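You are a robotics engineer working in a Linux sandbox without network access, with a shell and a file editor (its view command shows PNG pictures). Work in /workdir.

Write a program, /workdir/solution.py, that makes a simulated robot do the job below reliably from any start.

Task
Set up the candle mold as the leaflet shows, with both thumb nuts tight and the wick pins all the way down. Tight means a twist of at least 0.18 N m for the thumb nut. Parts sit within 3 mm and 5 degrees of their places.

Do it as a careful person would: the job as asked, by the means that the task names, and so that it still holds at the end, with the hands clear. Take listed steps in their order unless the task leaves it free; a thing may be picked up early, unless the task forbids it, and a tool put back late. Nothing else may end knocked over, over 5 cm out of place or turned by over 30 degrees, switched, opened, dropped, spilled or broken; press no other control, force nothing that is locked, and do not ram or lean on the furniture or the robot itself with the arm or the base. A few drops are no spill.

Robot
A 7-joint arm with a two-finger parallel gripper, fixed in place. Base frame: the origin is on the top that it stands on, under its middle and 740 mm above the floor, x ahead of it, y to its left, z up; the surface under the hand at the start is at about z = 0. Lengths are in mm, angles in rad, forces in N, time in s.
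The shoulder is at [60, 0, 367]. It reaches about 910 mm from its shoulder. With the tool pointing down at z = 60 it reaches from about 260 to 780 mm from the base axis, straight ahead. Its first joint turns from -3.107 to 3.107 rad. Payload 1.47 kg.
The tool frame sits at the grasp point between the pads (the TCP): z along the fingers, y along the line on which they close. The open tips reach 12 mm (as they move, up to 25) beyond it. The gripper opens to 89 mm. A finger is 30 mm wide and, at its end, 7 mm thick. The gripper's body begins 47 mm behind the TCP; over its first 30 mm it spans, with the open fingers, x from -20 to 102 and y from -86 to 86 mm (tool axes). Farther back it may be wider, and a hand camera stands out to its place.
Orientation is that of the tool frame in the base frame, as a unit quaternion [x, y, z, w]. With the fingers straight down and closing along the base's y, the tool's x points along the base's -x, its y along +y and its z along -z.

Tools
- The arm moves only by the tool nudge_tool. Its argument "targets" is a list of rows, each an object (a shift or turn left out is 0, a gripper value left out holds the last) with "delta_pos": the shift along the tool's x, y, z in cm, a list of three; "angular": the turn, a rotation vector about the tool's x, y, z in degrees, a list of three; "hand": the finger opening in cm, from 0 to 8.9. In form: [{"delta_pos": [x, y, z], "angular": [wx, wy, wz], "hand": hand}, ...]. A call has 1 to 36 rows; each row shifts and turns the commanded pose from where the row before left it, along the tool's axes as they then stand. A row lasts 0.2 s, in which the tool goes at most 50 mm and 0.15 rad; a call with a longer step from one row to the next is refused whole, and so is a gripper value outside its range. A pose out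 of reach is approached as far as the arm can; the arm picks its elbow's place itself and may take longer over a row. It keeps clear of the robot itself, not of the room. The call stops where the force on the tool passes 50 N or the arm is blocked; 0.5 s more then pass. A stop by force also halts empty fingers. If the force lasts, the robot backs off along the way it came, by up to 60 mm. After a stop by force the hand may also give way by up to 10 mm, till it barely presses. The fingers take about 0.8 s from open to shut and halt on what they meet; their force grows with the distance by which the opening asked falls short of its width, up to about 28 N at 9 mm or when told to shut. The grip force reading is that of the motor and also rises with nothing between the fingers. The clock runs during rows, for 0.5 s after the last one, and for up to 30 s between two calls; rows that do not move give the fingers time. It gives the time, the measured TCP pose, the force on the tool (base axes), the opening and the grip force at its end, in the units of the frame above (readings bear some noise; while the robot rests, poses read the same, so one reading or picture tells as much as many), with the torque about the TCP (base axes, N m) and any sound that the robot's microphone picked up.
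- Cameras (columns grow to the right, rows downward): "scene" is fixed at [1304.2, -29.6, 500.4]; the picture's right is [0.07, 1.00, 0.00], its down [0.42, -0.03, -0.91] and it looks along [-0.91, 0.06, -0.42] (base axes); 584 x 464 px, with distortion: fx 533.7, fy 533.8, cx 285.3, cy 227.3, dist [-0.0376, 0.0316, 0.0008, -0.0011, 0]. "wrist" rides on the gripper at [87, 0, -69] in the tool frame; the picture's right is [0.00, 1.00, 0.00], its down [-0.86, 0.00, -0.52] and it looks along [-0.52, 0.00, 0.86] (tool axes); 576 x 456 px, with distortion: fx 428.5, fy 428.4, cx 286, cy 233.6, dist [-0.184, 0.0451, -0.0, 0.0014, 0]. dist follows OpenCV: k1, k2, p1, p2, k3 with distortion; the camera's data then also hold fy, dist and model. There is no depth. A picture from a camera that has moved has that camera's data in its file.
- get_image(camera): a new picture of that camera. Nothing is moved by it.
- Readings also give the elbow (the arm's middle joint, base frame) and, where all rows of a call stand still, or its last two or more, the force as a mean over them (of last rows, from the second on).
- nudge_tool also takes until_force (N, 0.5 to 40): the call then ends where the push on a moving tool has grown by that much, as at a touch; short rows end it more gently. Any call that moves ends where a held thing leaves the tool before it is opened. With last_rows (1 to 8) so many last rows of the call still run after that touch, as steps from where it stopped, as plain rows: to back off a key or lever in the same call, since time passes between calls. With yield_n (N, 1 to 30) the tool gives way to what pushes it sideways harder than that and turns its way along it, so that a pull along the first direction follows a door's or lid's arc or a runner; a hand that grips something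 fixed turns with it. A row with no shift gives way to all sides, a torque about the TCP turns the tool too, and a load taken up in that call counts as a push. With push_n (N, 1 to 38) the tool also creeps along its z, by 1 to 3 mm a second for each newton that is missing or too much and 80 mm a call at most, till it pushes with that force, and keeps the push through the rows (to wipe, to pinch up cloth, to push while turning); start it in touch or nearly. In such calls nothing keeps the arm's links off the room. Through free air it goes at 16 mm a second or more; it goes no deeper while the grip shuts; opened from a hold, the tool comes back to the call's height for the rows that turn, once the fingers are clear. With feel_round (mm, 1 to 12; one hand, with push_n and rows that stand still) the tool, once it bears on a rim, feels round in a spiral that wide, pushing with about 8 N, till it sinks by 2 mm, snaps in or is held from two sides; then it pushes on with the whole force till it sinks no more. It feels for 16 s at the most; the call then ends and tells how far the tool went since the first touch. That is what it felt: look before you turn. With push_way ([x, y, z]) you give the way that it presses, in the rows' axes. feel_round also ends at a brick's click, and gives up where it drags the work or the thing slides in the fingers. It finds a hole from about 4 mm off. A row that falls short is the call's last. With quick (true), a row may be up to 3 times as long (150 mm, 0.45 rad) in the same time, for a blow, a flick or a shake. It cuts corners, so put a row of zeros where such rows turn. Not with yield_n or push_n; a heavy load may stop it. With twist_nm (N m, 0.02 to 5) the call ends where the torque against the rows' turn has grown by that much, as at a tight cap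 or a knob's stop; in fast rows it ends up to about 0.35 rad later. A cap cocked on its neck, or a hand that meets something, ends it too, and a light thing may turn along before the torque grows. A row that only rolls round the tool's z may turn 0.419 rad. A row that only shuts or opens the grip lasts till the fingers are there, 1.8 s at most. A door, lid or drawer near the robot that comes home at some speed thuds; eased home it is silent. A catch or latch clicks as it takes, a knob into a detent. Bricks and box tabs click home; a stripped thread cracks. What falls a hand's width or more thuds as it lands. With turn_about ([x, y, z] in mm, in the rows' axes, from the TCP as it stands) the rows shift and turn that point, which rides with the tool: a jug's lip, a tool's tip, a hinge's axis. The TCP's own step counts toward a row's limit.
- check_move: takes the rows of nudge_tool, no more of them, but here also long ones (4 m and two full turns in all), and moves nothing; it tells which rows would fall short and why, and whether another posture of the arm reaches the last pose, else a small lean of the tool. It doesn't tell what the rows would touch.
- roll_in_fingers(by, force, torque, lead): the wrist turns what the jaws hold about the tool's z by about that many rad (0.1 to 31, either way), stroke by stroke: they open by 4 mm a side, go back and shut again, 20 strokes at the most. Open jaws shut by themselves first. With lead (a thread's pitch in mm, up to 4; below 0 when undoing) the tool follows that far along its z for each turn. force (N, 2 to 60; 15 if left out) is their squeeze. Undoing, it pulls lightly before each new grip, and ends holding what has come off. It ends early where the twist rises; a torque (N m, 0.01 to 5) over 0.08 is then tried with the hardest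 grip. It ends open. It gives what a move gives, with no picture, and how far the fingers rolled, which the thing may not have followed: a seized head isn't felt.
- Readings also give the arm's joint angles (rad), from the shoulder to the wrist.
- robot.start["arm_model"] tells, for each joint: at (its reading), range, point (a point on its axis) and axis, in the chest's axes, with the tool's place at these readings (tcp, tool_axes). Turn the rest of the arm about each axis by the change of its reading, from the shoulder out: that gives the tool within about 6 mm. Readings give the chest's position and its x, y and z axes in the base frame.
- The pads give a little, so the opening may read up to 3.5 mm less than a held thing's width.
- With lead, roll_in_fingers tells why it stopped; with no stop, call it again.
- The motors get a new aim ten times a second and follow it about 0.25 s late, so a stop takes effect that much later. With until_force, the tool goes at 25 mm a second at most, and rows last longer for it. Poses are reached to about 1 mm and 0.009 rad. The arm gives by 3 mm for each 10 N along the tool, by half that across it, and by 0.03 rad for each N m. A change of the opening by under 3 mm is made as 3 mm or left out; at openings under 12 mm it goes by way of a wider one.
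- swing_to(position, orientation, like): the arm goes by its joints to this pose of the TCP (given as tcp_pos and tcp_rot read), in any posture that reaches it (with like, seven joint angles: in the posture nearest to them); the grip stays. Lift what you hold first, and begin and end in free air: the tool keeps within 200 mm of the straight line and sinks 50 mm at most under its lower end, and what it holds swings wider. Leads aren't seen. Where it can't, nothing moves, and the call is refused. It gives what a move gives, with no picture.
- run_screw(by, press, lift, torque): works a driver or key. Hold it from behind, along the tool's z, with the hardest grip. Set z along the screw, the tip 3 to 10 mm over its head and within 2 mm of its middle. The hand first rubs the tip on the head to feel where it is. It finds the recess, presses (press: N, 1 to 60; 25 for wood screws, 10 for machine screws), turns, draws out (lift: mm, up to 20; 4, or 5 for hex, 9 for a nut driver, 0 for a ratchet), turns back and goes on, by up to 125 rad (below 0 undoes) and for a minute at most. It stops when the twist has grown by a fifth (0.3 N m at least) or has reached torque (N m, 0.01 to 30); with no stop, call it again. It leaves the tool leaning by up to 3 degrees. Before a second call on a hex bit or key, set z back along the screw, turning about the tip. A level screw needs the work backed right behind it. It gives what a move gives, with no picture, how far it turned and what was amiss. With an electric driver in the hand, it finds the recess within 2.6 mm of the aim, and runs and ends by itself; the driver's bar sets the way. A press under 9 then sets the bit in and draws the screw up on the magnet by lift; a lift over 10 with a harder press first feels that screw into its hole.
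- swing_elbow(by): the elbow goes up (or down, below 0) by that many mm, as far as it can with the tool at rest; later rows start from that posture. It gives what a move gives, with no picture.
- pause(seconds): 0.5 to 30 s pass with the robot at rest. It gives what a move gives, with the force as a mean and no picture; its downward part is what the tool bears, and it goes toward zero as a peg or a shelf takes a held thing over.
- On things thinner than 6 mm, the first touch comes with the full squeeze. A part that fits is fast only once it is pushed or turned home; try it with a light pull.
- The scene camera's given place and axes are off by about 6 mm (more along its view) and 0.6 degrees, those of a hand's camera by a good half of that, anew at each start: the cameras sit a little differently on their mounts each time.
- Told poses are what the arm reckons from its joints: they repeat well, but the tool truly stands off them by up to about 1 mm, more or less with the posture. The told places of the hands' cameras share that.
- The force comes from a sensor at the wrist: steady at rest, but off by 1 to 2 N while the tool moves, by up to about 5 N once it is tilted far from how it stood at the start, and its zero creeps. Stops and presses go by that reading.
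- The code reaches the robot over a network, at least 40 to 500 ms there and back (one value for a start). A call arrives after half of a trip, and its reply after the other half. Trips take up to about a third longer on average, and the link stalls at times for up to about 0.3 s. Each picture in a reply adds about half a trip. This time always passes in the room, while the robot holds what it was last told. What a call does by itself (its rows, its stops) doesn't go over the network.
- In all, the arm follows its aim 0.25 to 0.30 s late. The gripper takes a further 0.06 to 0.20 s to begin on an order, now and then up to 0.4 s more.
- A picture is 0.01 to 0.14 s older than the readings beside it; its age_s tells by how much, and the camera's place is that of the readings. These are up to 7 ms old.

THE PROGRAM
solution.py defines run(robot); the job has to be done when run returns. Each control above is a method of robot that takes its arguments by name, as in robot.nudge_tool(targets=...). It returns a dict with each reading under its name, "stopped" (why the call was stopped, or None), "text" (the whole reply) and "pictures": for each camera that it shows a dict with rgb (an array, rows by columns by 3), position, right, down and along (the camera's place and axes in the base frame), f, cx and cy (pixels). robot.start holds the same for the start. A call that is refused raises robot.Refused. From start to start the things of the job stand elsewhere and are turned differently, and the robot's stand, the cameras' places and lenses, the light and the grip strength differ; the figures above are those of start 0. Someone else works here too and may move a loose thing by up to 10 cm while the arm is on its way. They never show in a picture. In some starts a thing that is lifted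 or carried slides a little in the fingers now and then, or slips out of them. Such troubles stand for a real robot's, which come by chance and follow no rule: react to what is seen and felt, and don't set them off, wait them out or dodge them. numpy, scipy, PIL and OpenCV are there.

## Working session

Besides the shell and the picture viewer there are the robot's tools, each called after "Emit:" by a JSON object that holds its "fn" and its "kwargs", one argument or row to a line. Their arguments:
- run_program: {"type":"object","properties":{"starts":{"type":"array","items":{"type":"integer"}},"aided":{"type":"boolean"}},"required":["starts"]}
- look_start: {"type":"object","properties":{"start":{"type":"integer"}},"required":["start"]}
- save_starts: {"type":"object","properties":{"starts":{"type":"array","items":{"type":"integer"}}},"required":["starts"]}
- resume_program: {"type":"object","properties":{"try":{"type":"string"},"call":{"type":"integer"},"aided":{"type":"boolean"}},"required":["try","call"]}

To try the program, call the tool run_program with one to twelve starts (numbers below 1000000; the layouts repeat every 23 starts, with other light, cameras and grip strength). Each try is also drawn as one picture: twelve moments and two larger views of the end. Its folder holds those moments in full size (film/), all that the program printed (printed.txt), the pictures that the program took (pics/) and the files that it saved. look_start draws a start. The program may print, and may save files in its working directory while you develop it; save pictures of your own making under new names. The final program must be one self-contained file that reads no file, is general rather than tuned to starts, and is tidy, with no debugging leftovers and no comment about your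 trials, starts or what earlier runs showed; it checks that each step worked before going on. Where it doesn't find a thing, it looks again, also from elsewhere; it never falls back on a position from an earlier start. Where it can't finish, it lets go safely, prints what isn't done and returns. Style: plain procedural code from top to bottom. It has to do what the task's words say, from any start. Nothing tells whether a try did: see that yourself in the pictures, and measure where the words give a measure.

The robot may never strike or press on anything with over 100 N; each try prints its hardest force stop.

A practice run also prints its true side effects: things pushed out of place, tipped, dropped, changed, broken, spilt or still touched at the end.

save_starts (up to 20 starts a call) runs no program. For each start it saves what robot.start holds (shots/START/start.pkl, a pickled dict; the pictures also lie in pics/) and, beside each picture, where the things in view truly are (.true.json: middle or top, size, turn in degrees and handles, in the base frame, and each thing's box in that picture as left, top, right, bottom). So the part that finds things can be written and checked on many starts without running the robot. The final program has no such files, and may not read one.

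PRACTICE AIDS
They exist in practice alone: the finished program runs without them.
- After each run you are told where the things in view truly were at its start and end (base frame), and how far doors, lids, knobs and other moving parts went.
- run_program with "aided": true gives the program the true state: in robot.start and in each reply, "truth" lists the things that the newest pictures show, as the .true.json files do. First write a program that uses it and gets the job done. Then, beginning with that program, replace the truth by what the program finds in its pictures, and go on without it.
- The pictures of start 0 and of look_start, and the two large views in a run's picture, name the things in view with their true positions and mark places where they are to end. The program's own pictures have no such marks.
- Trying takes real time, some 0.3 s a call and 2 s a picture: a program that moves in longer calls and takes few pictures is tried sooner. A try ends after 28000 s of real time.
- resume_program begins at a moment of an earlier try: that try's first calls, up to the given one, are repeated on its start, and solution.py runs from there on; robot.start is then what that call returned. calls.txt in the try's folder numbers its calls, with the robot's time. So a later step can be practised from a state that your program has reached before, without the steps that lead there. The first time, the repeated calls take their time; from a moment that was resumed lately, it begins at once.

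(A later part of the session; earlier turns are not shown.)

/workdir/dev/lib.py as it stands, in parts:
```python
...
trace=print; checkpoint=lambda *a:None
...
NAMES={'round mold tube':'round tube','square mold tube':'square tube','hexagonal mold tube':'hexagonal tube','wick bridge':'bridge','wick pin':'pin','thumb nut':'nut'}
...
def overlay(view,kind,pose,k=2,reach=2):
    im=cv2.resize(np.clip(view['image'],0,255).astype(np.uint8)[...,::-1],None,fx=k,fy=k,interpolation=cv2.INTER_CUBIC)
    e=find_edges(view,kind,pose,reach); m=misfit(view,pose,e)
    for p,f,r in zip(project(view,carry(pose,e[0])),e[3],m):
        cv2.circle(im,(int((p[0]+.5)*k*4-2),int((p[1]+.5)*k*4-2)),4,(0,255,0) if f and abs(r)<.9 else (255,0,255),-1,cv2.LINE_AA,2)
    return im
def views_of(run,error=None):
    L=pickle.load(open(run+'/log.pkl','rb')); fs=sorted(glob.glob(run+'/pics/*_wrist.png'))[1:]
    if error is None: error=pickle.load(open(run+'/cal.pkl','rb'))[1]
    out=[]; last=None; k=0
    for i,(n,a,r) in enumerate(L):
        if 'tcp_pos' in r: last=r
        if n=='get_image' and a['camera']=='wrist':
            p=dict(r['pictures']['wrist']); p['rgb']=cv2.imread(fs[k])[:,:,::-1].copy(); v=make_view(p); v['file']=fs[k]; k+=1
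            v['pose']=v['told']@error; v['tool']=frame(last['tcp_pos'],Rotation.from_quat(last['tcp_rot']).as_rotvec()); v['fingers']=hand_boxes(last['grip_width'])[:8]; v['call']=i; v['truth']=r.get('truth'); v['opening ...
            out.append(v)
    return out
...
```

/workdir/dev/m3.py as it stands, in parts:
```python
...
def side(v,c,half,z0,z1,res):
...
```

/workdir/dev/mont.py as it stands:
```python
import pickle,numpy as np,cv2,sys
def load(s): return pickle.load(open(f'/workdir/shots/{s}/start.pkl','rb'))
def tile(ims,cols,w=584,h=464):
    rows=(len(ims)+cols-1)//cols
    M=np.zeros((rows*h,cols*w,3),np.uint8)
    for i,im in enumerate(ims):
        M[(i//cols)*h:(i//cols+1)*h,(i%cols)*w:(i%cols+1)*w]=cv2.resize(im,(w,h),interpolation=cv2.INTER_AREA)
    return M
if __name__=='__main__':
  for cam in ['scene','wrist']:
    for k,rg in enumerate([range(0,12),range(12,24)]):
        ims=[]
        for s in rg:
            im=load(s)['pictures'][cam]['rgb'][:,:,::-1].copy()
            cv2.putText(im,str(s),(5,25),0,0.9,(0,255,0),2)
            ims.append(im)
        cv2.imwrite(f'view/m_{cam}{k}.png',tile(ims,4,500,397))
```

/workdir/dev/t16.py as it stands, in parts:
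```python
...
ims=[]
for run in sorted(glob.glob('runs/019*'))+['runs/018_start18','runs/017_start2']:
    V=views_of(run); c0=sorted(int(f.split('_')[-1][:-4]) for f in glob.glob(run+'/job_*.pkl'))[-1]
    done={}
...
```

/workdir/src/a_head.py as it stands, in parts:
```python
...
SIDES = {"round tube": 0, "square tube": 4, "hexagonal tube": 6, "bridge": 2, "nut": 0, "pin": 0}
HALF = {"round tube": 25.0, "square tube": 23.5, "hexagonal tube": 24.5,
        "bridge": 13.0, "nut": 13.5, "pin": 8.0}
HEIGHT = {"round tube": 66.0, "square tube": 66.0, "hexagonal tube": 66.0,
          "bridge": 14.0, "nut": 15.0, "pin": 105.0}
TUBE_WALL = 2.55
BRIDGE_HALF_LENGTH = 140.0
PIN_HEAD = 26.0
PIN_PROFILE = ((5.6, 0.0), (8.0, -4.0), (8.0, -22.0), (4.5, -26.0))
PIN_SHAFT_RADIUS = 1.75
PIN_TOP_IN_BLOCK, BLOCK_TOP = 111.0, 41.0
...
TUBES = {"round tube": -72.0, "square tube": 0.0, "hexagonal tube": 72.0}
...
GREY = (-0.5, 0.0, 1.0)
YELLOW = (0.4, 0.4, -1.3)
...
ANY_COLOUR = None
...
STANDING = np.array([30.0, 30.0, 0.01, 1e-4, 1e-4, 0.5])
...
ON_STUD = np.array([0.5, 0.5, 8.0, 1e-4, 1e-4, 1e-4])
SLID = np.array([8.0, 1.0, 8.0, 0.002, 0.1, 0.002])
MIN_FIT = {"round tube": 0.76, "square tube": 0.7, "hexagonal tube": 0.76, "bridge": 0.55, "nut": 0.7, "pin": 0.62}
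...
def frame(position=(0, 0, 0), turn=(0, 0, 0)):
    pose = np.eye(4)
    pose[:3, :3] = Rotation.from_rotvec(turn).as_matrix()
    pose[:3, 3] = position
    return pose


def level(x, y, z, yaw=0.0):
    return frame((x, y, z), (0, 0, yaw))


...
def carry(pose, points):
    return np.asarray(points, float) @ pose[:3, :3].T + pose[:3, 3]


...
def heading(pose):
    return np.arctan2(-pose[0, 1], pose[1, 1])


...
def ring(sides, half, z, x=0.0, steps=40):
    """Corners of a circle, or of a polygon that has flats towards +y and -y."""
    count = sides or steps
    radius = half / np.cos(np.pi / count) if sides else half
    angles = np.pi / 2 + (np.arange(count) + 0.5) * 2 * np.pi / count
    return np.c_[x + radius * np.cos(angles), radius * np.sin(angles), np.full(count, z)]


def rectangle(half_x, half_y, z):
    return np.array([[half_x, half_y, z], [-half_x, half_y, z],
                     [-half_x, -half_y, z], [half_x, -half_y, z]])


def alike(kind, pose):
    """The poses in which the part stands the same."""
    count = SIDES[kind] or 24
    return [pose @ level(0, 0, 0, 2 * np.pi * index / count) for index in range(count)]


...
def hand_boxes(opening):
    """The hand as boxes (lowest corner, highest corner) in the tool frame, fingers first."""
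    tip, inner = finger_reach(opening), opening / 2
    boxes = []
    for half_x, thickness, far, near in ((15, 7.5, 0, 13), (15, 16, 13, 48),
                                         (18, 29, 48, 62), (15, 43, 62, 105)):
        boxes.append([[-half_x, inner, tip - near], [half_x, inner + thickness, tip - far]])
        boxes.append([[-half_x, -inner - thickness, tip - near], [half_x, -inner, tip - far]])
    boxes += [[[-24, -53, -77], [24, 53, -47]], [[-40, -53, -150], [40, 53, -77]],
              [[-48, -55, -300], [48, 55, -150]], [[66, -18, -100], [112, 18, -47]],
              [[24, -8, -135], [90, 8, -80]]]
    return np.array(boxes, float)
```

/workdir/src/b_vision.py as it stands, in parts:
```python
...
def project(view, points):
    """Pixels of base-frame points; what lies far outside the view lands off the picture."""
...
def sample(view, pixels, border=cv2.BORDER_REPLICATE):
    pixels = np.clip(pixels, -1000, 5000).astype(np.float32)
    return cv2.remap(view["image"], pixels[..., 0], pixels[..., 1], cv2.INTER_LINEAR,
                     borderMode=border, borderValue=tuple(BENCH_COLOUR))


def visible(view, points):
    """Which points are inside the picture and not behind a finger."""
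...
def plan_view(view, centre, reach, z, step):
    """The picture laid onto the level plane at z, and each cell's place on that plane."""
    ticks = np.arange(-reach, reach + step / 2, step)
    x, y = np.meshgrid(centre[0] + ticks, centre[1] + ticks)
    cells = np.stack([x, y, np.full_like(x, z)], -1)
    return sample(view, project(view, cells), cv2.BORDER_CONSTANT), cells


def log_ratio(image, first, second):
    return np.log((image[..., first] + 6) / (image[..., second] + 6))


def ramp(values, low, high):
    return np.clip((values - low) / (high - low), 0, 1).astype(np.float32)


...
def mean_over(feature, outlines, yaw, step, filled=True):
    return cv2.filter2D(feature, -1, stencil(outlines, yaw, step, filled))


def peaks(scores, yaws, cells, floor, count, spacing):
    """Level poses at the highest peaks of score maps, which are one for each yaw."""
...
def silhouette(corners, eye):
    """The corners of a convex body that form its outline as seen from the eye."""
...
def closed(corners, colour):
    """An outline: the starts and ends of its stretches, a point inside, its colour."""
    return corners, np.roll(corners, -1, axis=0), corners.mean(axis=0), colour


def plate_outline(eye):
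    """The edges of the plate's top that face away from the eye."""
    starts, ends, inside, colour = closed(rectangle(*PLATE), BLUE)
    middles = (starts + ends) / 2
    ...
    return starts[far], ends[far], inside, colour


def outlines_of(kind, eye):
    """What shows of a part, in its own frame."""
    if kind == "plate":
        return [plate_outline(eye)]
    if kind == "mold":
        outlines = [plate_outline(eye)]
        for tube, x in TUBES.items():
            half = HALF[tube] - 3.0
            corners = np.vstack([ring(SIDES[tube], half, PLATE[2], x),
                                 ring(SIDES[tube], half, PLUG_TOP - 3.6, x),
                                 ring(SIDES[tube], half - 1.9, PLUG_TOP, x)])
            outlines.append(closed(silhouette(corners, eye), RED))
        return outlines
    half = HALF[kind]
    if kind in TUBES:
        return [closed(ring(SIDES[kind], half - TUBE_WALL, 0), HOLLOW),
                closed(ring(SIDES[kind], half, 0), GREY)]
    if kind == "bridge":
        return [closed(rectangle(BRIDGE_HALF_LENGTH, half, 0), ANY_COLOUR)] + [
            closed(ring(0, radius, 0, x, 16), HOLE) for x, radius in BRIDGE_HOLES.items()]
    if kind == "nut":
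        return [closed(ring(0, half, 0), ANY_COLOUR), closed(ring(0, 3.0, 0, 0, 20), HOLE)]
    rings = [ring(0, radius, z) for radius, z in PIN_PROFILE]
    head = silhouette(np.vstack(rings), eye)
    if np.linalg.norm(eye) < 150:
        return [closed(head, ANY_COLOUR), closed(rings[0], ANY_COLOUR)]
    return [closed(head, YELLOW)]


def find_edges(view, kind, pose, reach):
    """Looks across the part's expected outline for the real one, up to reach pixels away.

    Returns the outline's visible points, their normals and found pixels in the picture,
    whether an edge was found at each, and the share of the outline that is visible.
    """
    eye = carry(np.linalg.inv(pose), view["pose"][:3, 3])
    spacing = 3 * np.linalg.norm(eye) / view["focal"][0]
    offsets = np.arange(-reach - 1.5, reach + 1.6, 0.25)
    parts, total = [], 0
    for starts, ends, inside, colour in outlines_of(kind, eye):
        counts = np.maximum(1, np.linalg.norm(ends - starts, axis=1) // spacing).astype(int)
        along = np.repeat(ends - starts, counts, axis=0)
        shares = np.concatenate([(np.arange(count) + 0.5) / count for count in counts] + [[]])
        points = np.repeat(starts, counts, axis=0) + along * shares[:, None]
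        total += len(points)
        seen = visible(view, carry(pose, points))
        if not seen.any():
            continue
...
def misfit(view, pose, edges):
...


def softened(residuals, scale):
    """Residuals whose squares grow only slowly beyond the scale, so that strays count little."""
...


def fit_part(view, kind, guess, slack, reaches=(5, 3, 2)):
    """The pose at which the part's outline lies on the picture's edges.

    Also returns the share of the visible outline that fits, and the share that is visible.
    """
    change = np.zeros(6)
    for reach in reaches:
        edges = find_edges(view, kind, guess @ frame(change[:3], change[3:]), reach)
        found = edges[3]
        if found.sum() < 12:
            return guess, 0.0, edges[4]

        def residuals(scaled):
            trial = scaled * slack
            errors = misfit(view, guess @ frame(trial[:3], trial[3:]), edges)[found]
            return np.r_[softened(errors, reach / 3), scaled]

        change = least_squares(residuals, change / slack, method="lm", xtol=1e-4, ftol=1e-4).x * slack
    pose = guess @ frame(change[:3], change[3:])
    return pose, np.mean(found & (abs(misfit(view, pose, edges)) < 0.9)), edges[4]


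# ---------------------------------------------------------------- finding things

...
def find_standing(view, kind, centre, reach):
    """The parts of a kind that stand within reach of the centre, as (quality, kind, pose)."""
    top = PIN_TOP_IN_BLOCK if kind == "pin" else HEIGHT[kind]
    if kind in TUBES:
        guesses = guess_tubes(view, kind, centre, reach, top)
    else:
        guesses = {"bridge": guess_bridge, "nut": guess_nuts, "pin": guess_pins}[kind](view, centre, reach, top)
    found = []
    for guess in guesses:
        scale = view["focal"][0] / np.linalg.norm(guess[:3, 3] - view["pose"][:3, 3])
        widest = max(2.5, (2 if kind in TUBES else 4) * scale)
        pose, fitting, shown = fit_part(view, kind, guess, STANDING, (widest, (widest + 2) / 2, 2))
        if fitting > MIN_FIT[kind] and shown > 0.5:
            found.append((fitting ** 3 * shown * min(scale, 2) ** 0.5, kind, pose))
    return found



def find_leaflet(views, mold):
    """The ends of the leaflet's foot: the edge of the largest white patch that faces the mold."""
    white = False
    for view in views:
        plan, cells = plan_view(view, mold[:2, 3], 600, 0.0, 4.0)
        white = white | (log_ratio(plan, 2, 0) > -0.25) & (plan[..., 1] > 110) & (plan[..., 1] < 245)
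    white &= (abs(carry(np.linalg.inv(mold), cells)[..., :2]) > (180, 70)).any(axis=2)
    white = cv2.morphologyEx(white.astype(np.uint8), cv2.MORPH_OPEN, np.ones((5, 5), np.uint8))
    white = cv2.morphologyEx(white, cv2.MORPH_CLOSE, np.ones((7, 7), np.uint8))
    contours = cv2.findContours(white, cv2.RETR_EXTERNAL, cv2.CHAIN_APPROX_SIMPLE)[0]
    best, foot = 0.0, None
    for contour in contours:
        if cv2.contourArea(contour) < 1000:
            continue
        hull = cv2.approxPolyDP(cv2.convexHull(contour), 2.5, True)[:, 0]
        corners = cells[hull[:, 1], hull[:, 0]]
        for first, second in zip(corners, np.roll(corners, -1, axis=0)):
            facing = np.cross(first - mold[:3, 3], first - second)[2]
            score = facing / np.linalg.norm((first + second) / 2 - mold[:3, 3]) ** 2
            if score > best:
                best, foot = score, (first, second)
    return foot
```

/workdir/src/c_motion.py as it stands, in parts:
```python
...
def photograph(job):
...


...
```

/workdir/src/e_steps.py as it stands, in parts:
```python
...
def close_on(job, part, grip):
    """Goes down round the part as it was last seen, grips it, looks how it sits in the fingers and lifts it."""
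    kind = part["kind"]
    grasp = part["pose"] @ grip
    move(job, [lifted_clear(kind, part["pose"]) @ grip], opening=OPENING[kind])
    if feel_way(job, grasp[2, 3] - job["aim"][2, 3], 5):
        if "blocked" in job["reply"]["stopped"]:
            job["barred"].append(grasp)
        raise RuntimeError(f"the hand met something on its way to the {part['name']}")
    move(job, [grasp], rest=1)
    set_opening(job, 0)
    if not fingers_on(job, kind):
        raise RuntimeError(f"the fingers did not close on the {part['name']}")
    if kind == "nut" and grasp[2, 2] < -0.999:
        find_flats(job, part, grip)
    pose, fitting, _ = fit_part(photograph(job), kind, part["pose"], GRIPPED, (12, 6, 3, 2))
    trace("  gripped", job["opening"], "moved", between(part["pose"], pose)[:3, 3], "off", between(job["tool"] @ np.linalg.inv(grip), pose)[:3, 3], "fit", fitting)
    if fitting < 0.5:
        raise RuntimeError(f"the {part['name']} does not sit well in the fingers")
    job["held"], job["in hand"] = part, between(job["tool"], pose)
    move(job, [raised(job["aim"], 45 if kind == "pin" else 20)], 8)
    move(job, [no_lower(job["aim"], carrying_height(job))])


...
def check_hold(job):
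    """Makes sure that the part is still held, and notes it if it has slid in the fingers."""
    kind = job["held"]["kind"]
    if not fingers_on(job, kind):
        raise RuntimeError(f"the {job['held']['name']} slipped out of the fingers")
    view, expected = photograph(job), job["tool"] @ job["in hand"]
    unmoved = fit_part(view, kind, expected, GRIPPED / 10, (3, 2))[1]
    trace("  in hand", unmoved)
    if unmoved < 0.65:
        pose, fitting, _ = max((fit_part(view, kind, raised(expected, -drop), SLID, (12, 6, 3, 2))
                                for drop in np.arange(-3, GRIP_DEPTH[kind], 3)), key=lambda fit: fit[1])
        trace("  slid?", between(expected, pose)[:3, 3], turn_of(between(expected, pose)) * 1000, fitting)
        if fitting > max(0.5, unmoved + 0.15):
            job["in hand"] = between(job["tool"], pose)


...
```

View /workdir/view/z.png

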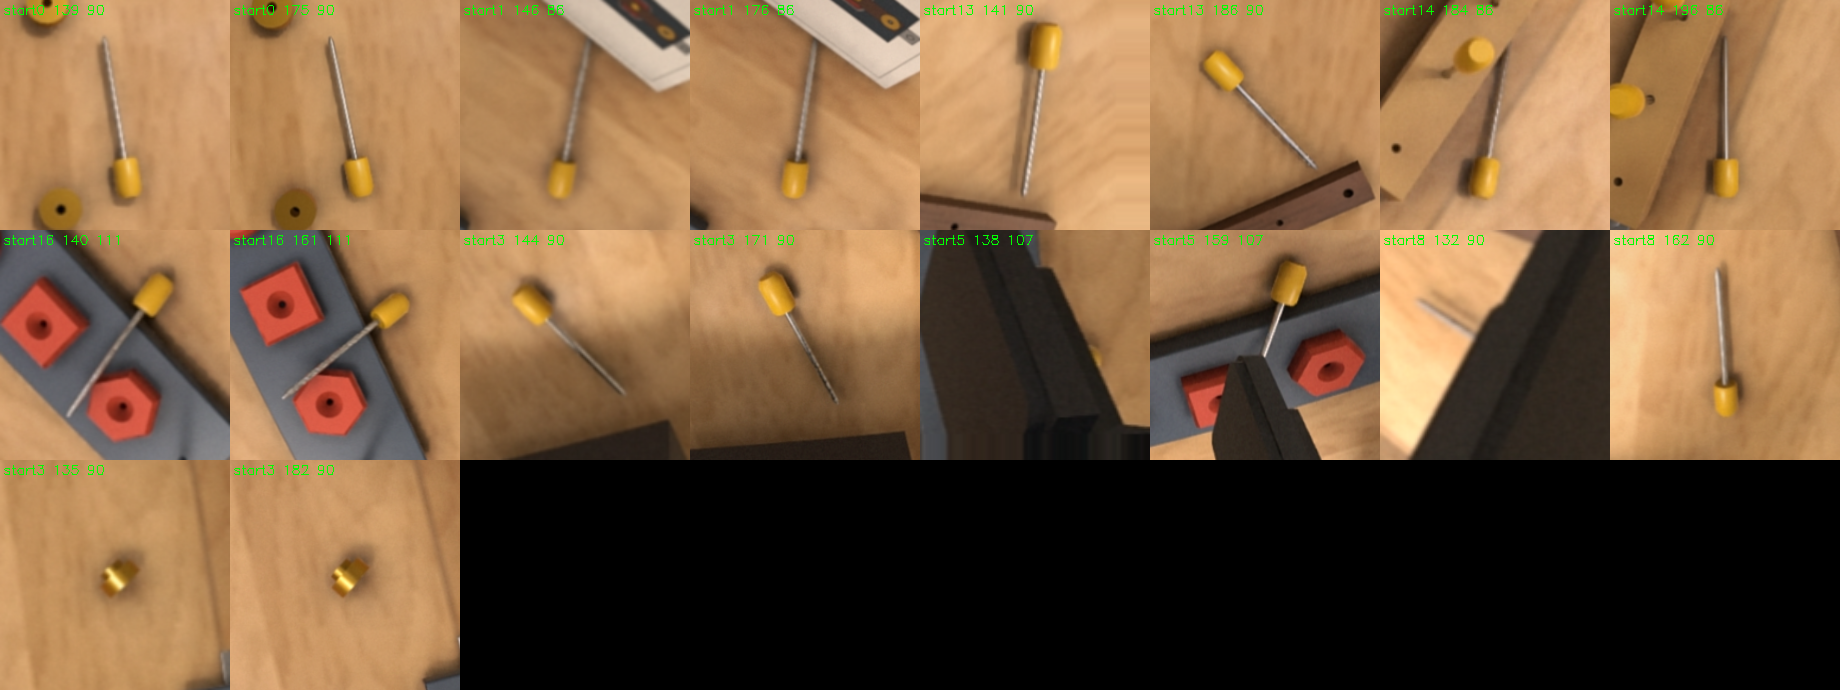

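```bash
cd /workdir && cp -r src /tmp/src_before_lying && python3 - <<'E'
def sub(p,old,new,count=1):
    s=open(p).read(); assert s.count(old)>=1,(p,old); assert count!=1 or s.count(old)==1,(p,old,s.count(old)); open(p,'w').write(s.replace(old,new))
p='src/a_head.py'
sub(p,'''    boxes = []
    for half_x, thickness, far, near in ((15, 7.5, 0, 13), (15, 16, 13, 48),
                                         (18, 29, 48, 62), (15, 43, 62, 105)):
''','''    knuckle, bend = 53.5 - 0.11 * opening, 59 + 0.1 * opening
    boxes = []
    for half_x, thickness, far, near in ((15, 7.5, 0, 13), (15, 16, 13, 46), (18, 0.56 * knuckle, 46, 53),
                                         (18, 0.82 * knuckle, 53, bend), (15, knuckle, bend, 105)):
''')
sub(p,'''TUBE_WALL = 2.55
''','''TUBE_WALL = 2.55
# What shows from above of a part that lies: half length and half width of a patch, and its height over the axis.
PATCH = {"round tube": (33, 15, 20), "square tube": (33, 23.5, 23.5), "hexagonal tube": (33, 14, 24.5),
         "nut": (7.5, 12, 0), "pin": (13, 8, 0)}
''')
sub(p,'''SLID = np''','''LYING = np.array([8.0, 30.0, 30.0, 0.5, 0.2, 0.02])
SLID = np''')
sub(p,'''def alike(kind, pose):
    """The poses in which the part stands the same."""
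''','''def lying(pose):
    return pose[2, 2] < 0.8


def middle_of(kind, pose):
    """The middle of the part's body; for a pin, of its head."""
    return carry(pose, (0, 0, -(PIN_HEAD if kind == "pin" else HEIGHT[kind]) / 2))


def laid(kind, middle, yaw, pitch=0.0):
    """The pose of a part that lies on its side, with its top towards yaw and raised by pitch."""
    upright = level(*-middle_of(kind, np.eye(4)), np.pi / 6 if SIDES[kind] == 6 else 0.0)
    return level(*middle, yaw) @ frame(turn=(0, np.pi / 2 - pitch, 0)) @ upright


def alike(kind, pose):
    """The poses in which the part stands or lies the same."""
    if lying(pose):
        return [pose] if kind == "pin" else [pose, pose @ frame((0, 0, -HEIGHT[kind]), (0, np.pi, 0))]
''')
p='src/b_vision.py'
sub(p,'''def outlines_of(kind, eye):
    """What shows of a part, in its own frame."""
    if kind == "plate":
        return [plate_outline(eye)]
''','''def prism_outline(kind, eye):
    """The edges of a tube or nut that show from its side."""
    top, bottom = (ring(SIDES[kind], HALF[kind], z) for z in (0, -HEIGHT[kind]))
    middles = (top + np.roll(top, -1, axis=0)) / 2
    facing = ((eye - middles) * middles).sum(axis=1) > 0
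    long = facing | np.roll(facing, 1) if SIDES[kind] else facing ^ np.roll(facing, 1)
    upper, lower = facing | (eye[2] > 0), facing | (eye[2] < -HEIGHT[kind])
    return (np.vstack([top[long], top[upper], bottom[lower]]),
            np.vstack([bottom[long], np.roll(top, -1, axis=0)[upper], np.roll(bottom, -1, axis=0)[lower]]),
            middle_of(kind, np.eye(4)), ANY_COLOUR)


def outlines_of(kind, eye, on_its_side):
    """What shows of a part, in its own frame."""
''')
sub(p,'''    half = HALF[kind]
    if kind in TUBES:
        return [closed(ring(SIDES[kind], half - TUBE_WALL''','''    if on_its_side and kind != "pin":
        return [prism_outline(kind, eye)]
    half = HALF[kind]
    if kind in TUBES:
        return [closed(ring(SIDES[kind], half - TUBE_WALL''')
sub(p,'''    return [closed(head, YELLOW)]
''','''    if on_its_side:
        shaft = np.vstack([ring(0, PIN_SHAFT_RADIUS, z, steps=6) for z in (-PIN_HEAD - 2, 4 - HEIGHT[kind])])
        return [closed(head, YELLOW), closed(silhouette(shaft, eye), GREY)]
    return [closed(head, YELLOW)]
''')
sub(p,'in outlines_of(kind, eye):','in outlines_of(kind, eye, lying(pose)):')
s=open(p).read()
old=s[s.index('def fit_part('):s.index('# ---------------------------------------------------------------- finding things')]
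sub(p,old,'''def fit_part(views, kind, guess, slack, reaches):
    """The pose at which the part's outline lies on the edges in the views.

    Also returns the share of the visible outline that fits, and the share that is visible.
    """
    def posed(scaled):
        return guess @ frame(*np.split(scaled * slack, 2))

    scaled = np.zeros(6)
    for reach in reaches:
        edges = [find_edges(view, kind, posed(scaled), reach) for view in views]
        found, shown = np.concatenate([edge[3] for edge in edges]), np.mean([edge[4] for edge in edges])
        if found.sum() < 12:
            return guess, 0.0, shown

        def errors(scaled):
            return np.concatenate([misfit(view, posed(scaled), edge) for view, edge in zip(views, edges)])

        scaled = least_squares(lambda trial: np.r_[softened(errors(trial)[found], reach / 3), trial],
                               scaled, method="lm", xtol=1e-4, ftol=1e-4).x
    return posed(scaled), np.mean(found & (abs(errors(scaled)) < 0.9)), shown


''')
sub(p,'fit_part(view, kind, guess, STANDING','fit_part([view], kind, guess, STANDING')
sub(p,'''    return found



def find_leaflet''','''    return found


def greyness(image):
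    blue = log_ratio(image, 2, 0)
    return ramp(blue, -0.45, -0.25) * ramp(blue, 0.2, 0.1)


def along_shaft(views, head):
    """The pose of a lying pin with its head here and its shaft where a thin grey line leads away."""
    poses = [laid("pin", head, yaw, pitch) for yaw in np.radians(np.arange(0, 360, 2))
             for pitch in np.arange(-0.5, 0.8, 0.07)[::3 - len(views)] if 90 * np.sin(pitch) < head[2] + 3]
    lines = np.array([(0, y, z) for y in (0, -4, 4) for z in range(-30, -94, -4)], float)
    points = np.array([carry(pose, lines) for pose in poses])
    score = 0
    for view in views:
        middle, left, right = np.split(log_ratio(sample(view, project(view, points)), 2, 0), 3, axis=1)
        score = score + np.clip(np.minimum(abs(middle - left), abs(middle - right)), 0, 0.2).mean(axis=1)
    return poses[np.argmax(score)]


def find_lying(views, kind, centre, reach, lifts, count):
    """The ways in which a part may lie near the centre, lifted off the bench by so much, as (quality, pose)."""
    length, width, above = PATCH[kind]
    step, yaws, found = width / 6, np.radians(np.arange(0, 180, 6)), []
    for lift in lifts:
        plans = [plan_view(view, centre, reach, HALF[kind] + lift + above, step) for view in views]
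        patch = sum((greyness if kind in TUBES else yellowness)(plan) for plan, _ in plans) / len(plans)
        scores = [mean_over(patch, [rectangle(length - step, width - step, 0)], yaw, step)
                  - mean_over(patch, [rectangle(length + 2 * step, width + 2 * step, 0)], yaw, step, False)
                  for yaw in yaws]
        for peak in peaks(scores, yaws, plans[0][1], 0.25, count, 15):
            middle = peak[:3, 3] - (0, 0, above)
            guesses = [along_shaft(views, middle)] if kind == "pin" else [
                laid(kind, middle, heading(peak), pitch) for pitch in ((-0.25, 0, 0.25) if lift else (0,))]
            for guess in guesses:
                pose, fitting, shown = fit_part(views, kind, guess, LYING, (7, 5, 3, 2))
                found.append((fitting * min(1, shown / 0.6), pose))
    return sorted(found, key=lambda way: -way[0])


def find_leaflet''')
s=open('src/e_steps.py').read()
s=s.replace('fit_part(photograph(job), ','fit_part([photograph(job)], ').replace('fit_part(view, ','fit_part([view], ')
open('src/e_steps.py','w').write(s)
E
cat > dev/t17.py <<'E'
from lib import *
ims=[]
for run in sorted(glob.glob('runs/019*')):
    V=views_of(run); c0=sorted(int(f.split('_')[-1][:-4]) for f in glob.glob(run+'/job_*.pkl'))[-1]
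    V=[v for v in V if v['call']>=c0]; mold=pickle.load(open(run+'/cal.pkl','rb'))[0]
    things=[(int(l[1:l.index(']')]),eval(l[l.index('{'):])) for l in open(run+'/trace.txt') if 'lying' in l]
    for call,t in things:
        kind=NAMES[t['name']]; c=np.array(t['centre'],float)
        if len(sys.argv)>1 and sys.argv[1] not in kind: continue
        close=[v for v in V if call<v['call']<=call+10][:3]
        mid=lambda p:carry(p,(0,0,-HEIGHT[kind]/2))
        t0=time.time()
        wide=sorted([w for v in V[:4] for w in find_lying([v],kind,mold[:2,3],480,[0],5)],key=lambda w:-w[0])
        t1=time.time()
        good=[w for w in wide if np.linalg.norm(mid(w[1])[:2]-c[:2])<25]; bad=[w for w in wide if np.linalg.norm(mid(w[1])[:2]-c[:2])>=25]
        centre=middle_of(kind,good[0][1]) if good else c
        res=find_lying(close[1:],kind,centre[:2],45,(0,8,16,26,40),1) if len(close)==3 else []
        print(run[9:],kind,c,t['tilt'],'| wide',np.array([w[0] for w in good[:3]]),'false',np.array([w[0] for w in bad[:3]]),f'{t1-t0:.1f}s','| close',*([f'{res[0][0]:.2f}',mid(res[0][1])-c,f'tilt {np.degrees(np.arccos(res[0][1][2,2])):.1f}'] if res else []),f'{time.time()-t1:.1f}s')
        if res:
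            for v in close[1:]:
                im=overlay(v,kind,res[0][1],2); p=project(v,c)*2
                ims.append(cv2.getRectSubPix(im,(400,400),(float(p[0]),float(p[1]))))
cv2.imwrite('view/z.png',tile(ims,8,240,240))
E
python3 dev/t17.py
```

```text
start0 round tube [ 377. -157.   25.] 90 | wide [0.94 0.86] false [0.9  0.63 0.54] 1.8s | close 0.81 [-0.85 -1.02  0.54] tilt 90.6 0.8s
start0 square tube [570. 212.  24.] 90 | wide [1.   0.87] false [0.83 0.74 0.6 ] 1.5s | close 0.80 [-0.18 -1.05 -0.16] tilt 90.2 0.9s
start0 hexagonal tube [402. 206.  25.] 90 | wide [0.91 0.34] false [0.63 0.62 0.53] 1.9s | close 0.99 [-0.67 -1.03  0.14] tilt 90.5 0.9s
start0 pin [689. -76.   8.] 90 | wide [0.92 0.91] false [0.52 0.51 0.45] 5.7s | close 0.53 [-0.69 -0.61  1.  ] tilt 90.6 0.9s
start1 round tube [678.  87.  25.] 90 | wide [0.99 0.99 0.4 ] false [0.9  0.61 0.36] 1.8s | close 0.87 [-2.19  1.26  0.65] tilt 89.4 0.9s
start1 square tube [524. 287.  24.] 90 | wide [0.9  0.68] false [0.79 0.77 0.72] 1.6s | close 0.80 [-1.62 -0.53 -0.05] tilt 90.1 0.9s
start1 pin [ 514. -104.    6.] 86 | wide [0.99 0.84] false [0.59 0.54 0.47] 5.4s | close 0.73 [-1.72  1.07  1.21] tilt 85.8 0.8s
start13 round tube [195. 370.  25.] 90 | wide [0.94] false [0.83 0.76 0.75] 1.8s | close 0.93 [ 0.51 -0.28  0.76] tilt 90.2 0.8s
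start13 square tube [627. 201.  24.] 90 | wide [0.82 0.77] false [0.69 0.67 0.57] 1.5s | close 0.84 [ 0.19 -1.09  0.41] tilt 90.1 0.9s
start13 hexagonal tube [467. 417.  25.] 90 | wide [0.87 0.72 0.43] false [0.82 0.58 0.51] 1.8s | close 0.85 [ 0.39 -0.69  0.38] tilt 90.0 1.0s
start13 pin [461.  67.   8.] 90 | wide [1.   0.97 0.94] false [0.46 0.45 0.43] 5.1s | close 0.52 [ 0.46 -1.02  0.55] tilt 90.4 0.8s
start14 pin [ 669. -260.    6.] 86 | wide [0.94 0.91] false [0.47 0.43 0.36] 4.9s | close 0.37 [-0.48 -1.95  1.4 ] tilt 86.8 0.8s
start16 hexagonal tube [ 56. 437.  25.] 90 | wide [0.94 0.79] false [0.56 0.53 0.44] 1.7s | close 0.83 [ 0.67 -1.12  0.2 ] tilt 89.8 0.9s
start16 pin [269. 458.  25.] 111 | wide [0.91 0.84 0.44] false [0.46 0.45 0.41] 5.2s | close 0.60 [-0.22 -1.36  0.42] tilt 110.7 0.9s
start3 square tube [422. 273.  24.] 90 | wide [0.9  0.34] false [0.65 0.62 0.57] 1.5s | close 0.82 [ 0.54 -1.25 -0.01] tilt 90.1 0.8s
start3 hexagonal tube [408. 501.  25.] 90 | wide [] false [0.76 0.39 0.38] 1.8s | close 0.86 [ 0.81 -0.41  0.17] tilt 90.2 0.9s
start3 pin [ 84. 244.   8.] 90 | wide [0.92 0.83] false [0.64 0.59 0.46] 5.4s | close 0.55 [ 0.44 -0.26  0.69] tilt 90.2 0.9s
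start3 nut [219. 675.  13.] 90 | wide [0.81 0.61] false [0.68 0.65 0.64] 2.2s | close 0.50 [ 3.97 -4.91  0.24] tilt 91.3 0.8s
start5 square tube [423. 418.  24.] 90 | wide [0.97 0.85 0.83] false [0.69 0.66 0.54] 1.5s | close 0.93 [ 0.6  -0.46  0.65] tilt 90.3 0.9s
start5 pin [326. 314.  22.] 107 | wide [0.9  0.84 0.83] false [0.57 0.48 0.48] 5.6s | close 0.60 [ 0.27 -0.79 -0.97] tilt 107.2 0.9s
start8 round tube [143. 600.  25.] 90 | wide [0.75 0.45] false [0.63 0.63 0.55] 1.8s | close 0.81 [-0.75 -0.22  0.23] tilt 90.9 0.9s
start8 square tube [123. 500.  24.] 90 | wide [1.   0.94 0.78] false [0.65 0.56 0.56] 1.5s | close 0.94 [-0.69  0.5   0.08] tilt 90.3 0.9s
start8 pin [-11. 366.   8.] 90 | wide [0.87] false [0.57 0.45 0.44] 5.6s | close 0.52 [-1.65  0.19  1.82] tilt 90.3 1.0s
```

```bash
cd /workdir && ls && wc -l src/*.py && cat build.sh && cat src/a_head.py
```

```text
__pycache__
build.sh
dev
exp
pics
runs
shots
solution.py
src
start0
view
  186 src/a_head.py
  403 src/b_vision.py
  147 src/c_motion.py
  229 src/d_world.py
  377 src/e_steps.py
   50 src/y_run.py
   63 src/z_dev.py
 1455 total
#!/bin/bash
# ./build.sh [final | JOB.pkl [EXPERIMENT.py]]
cd /workdir
if [ "$1" = final ]; then cat src/[a-y]_*.py | grep -v '^ *trace(' | grep -v '^ *checkpoint(' > solution.py
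else
  cat src/[a-z]_*.py > solution.py
  [ -n "$1" ] && echo "_RESUME = '$(base64 -w0 $1)'" >> solution.py
  [ -n "$2" ] && cat $2 >> solution.py
fi
python3 -m py_compile solution.py && wc -l solution.py
"""Sets up the candle mold: three tubes, the wick bridge, two thumb nuts, three wick pins.

Lengths are in mm and angles in rad. A pose is a 4 x 4 matrix. A part's frame lies in
the middle of its top with z up; the mold's frame lies on the bench under the square
plug, with x towards the hexagonal plug.
"""
import itertools
import re

import cv2
import numpy as np
from scipy.ndimage import gaussian_filter1d, maximum_filter
from scipy.optimize import least_squares
from scipy.spatial.transform import Rotation

# The parts: number of sides (0 if round), half width between the fingers, height.
SIDES = {"round tube": 0, "square tube": 4, "hexagonal tube": 6, "bridge": 2, "nut": 0, "pin": 0}
HALF = {"round tube": 25.0, "square tube": 23.5, "hexagonal tube": 24.5,
        "bridge": 13.0, "nut": 13.5, "pin": 8.0}
HEIGHT = {"round tube": 66.0, "square tube": 66.0, "hexagonal tube": 66.0,
          "bridge": 14.0, "nut": 15.0, "pin": 105.0}
TUBE_WALL = 2.55
# What shows from above of a part that lies: half length and half width of a patch, and its height over the axis.
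PATCH = {"round tube": (33, 15, 20), "square tube": (33, 23.5, 23.5), "hexagonal tube": (33, 14, 24.5),
         "nut": (7.5, 12, 0), "pin": (13, 8, 0)}
BRIDGE_HALF_LENGTH = 140.0
PIN_HEAD = 26.0
PIN_PROFILE = ((5.6, 0.0), (8.0, -4.0), (8.0, -22.0), (4.5, -26.0))
PIN_SHAFT_RADIUS = 1.75
PIN_TOP_IN_BLOCK, BLOCK_TOP = 111.0, 41.0

# The mold.
TUBES = {"round tube": -72.0, "square tube": 0.0, "hexagonal tube": 72.0}
STUDS = (-125.0, 125.0)
BRIDGE_HOLES = {-125.0: 3.4, -72.0: 2.3, 0.0: 2.3, 72.0: 2.3, 125.0: 3.4}
PLATE = (144.4, 42.0, 16.0)
PLUG_TOP = 29.2
STUD_TOP = 104.0
BRIDGE_TOP = 96.0
CLEAR_HEIGHT = 136.0

# The nuts: thread pitch, widest reading on two flats, first turn, and from there the way and angle to the bridge.
PITCH, NUT_ON_FLATS, FIRST_TURN, NUT_TRAVEL, NUT_RUN = 1.0, 25.4, 2.8, 5.6, 34.4
# The twist that a nut is given and the least that counts as tight, in N m.
TWIST, TIGHT = 0.28, 0.21

# The robot.
SHOULDER = np.array([60.0, 0.0, 367.0])
WRIST_BEHIND, WRIST_ASIDE, FULL_STRETCH = 246.7, 76.0, 648.8
CAMERA_PLACE = np.array([87.0, 0.0, -69.0])
CAMERA_SLANT = 0.543
STAND = np.array([[135, 212, 100], [-135, 212, 100], [-135, -140, 100], [135, -140, 100]], float)

# How deep the finger tips reach below a part's top, and how wide they open round it.
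GRIP_DEPTH = {"round tube": 33.0, "square tube": 33.0, "hexagonal tube": 33.0,
              "bridge": 11.5, "nut": 12.5, "pin": 22.0}
OPENING = {"round tube": 64.0, "square tube": 61.0, "hexagonal tube": 63.0,
           "bridge": 37.0, "nut": 38.0, "pin": 30.0}
TILTS = (0, 0.15, -0.15, 0.3, -0.3, 0.42, -0.42, 0.54)
SEARCH = ((0, 0), (1, 0), (-1, 0), (0, 1), (0, -1), (2, 0), (-2, 0), (1, 1), (-1, -1), (1, -1), (-1, 1))
PIN_SEARCH = [(2.5 * x, y) for y in (0, 2.2, -2.2) for x in (0, 1, -1, 2, -2, 3, -3)]

# Pictures are balanced so that the bench has this colour. The weights of red, green
# and blue below make a feature that falls from the inside of an outline to its outside.
BENCH_COLOUR = np.array([200.0, 150.0, 100.0])
RED = (1.0, -1.0, 0.0)
BLUE = (-1.0, 0.0, 1.0)
GREY = (-0.5, 0.0, 1.0)
YELLOW = (0.4, 0.4, -1.3)
HOLLOW = (0.0, -0.3, -0.7)
HOLE = (-0.3, -0.7, 0.0)
ANY_COLOUR = None

# How far a fit may take a part from its guessed pose: shifts, then turns, in its own axes.
STANDING = np.array([30.0, 30.0, 0.01, 1e-4, 1e-4, 0.5])
CLOSE_BY = np.array([30.0, 30.0, 1.5, 1e-4, 1e-4, 0.5])
GRIPPED = np.array([3.0, 3.0, 0.2, 1e-4, 1e-4, 0.02])
ON_STUD = np.array([0.5, 0.5, 8.0, 1e-4, 1e-4, 1e-4])
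LYING = np.array([8.0, 30.0, 30.0, 0.5, 0.2, 0.02])
SLID = np.array([8.0, 1.0, 8.0, 0.002, 0.1, 0.002])
MIN_FIT = {"round tube": 0.76, "square tube": 0.7, "hexagonal tube": 0.76, "bridge": 0.55, "nut": 0.7, "pin": 0.62}


# ---------------------------------------------------------------- geometry

def frame(position=(0, 0, 0), turn=(0, 0, 0)):
    pose = np.eye(4)
    pose[:3, :3] = Rotation.from_rotvec(turn).as_matrix()
    pose[:3, 3] = position
    return pose


def level(x, y, z, yaw=0.0):
    return frame((x, y, z), (0, 0, yaw))


def raised(pose, by):
    return frame((0, 0, by)) @ pose


def carry(pose, points):
    return np.asarray(points, float) @ pose[:3, :3].T + pose[:3, 3]


def between(first, second):
    """The second pose in the frame of the first."""
    return np.linalg.inv(first) @ second


def turn_of(pose):
    return Rotation.from_matrix(pose[:3, :3]).as_rotvec()


def heading(pose):
    return np.arctan2(-pose[0, 1], pose[1, 1])


def wrapped(angle, period=2 * np.pi):
    return (angle + period / 2) % period - period / 2


def apart(first, second):
    return np.linalg.norm(first[:2, 3] - second[:2, 3])


def ring(sides, half, z, x=0.0, steps=40):
    """Corners of a circle, or of a polygon that has flats towards +y and -y."""
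    count = sides or steps
    radius = half / np.cos(np.pi / count) if sides else half
    angles = np.pi / 2 + (np.arange(count) + 0.5) * 2 * np.pi / count
    return np.c_[x + radius * np.cos(angles), radius * np.sin(angles), np.full(count, z)]


def rectangle(half_x, half_y, z):
    return np.array([[half_x, half_y, z], [-half_x, half_y, z],
                     [-half_x, -half_y, z], [half_x, -half_y, z]])


def lying(pose):
    return pose[2, 2] < 0.8


def middle_of(kind, pose):
    """The middle of the part's body; for a pin, of its head."""
    return carry(pose, (0, 0, -(PIN_HEAD if kind == "pin" else HEIGHT[kind]) / 2))


def laid(kind, middle, yaw, pitch=0.0):
    """The pose of a part that lies on its side, with its top towards yaw and raised by pitch."""
    upright = level(*-middle_of(kind, np.eye(4)), np.pi / 6 if SIDES[kind] == 6 else 0.0)
    return level(*middle, yaw) @ frame(turn=(0, np.pi / 2 - pitch, 0)) @ upright


def alike(kind, pose):
    """The poses in which the part stands or lies the same."""
    if lying(pose):
        return [pose] if kind == "pin" else [pose, pose @ frame((0, 0, -HEIGHT[kind]), (0, np.pi, 0))]
    count = SIDES[kind] or 24
    return [pose @ level(0, 0, 0, 2 * np.pi * index / count) for index in range(count)]


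def turned_like(kind, pose, other):
    """Of the poses in which the part stands the same, the one that is turned most like the other."""
    turn = heading(between(pose, other))
    return pose @ level(0, 0, 0, turn - wrapped(turn, 2 * np.pi / SIDES[kind]) if SIDES[kind] else turn)


def finger_reach(opening):
    """How far the finger tips stand beyond the TCP; they swing on 55 mm links."""
    return np.sqrt(55.0 ** 2 - (opening / 2 - 9.0) ** 2) - 30.0


def hand_boxes(opening):
    """The hand as boxes (lowest corner, highest corner) in the tool frame, fingers first."""
    tip, inner = finger_reach(opening), opening / 2
    knuckle, bend = 53.5 - 0.11 * opening, 59 + 0.1 * opening
    boxes = []
    for half_x, thickness, far, near in ((15, 7.5, 0, 13), (15, 16, 13, 46), (18, 0.56 * knuckle, 46, 53),
                                         (18, 0.82 * knuckle, 53, bend), (15, knuckle, bend, 105)):
        boxes.append([[-half_x, inner, tip - near], [half_x, inner + thickness, tip - far]])
        boxes.append([[-half_x, -inner - thickness, tip - near], [half_x, -inner, tip - far]])
    boxes += [[[-24, -53, -77], [24, 53, -47]], [[-40, -53, -150], [40, 53, -77]],
              [[-48, -55, -300], [48, 55, -150]], [[66, -18, -100], [112, 18, -47]],
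              [[24, -8, -135], [90, 8, -80]]]
    return np.array(boxes, float)
```

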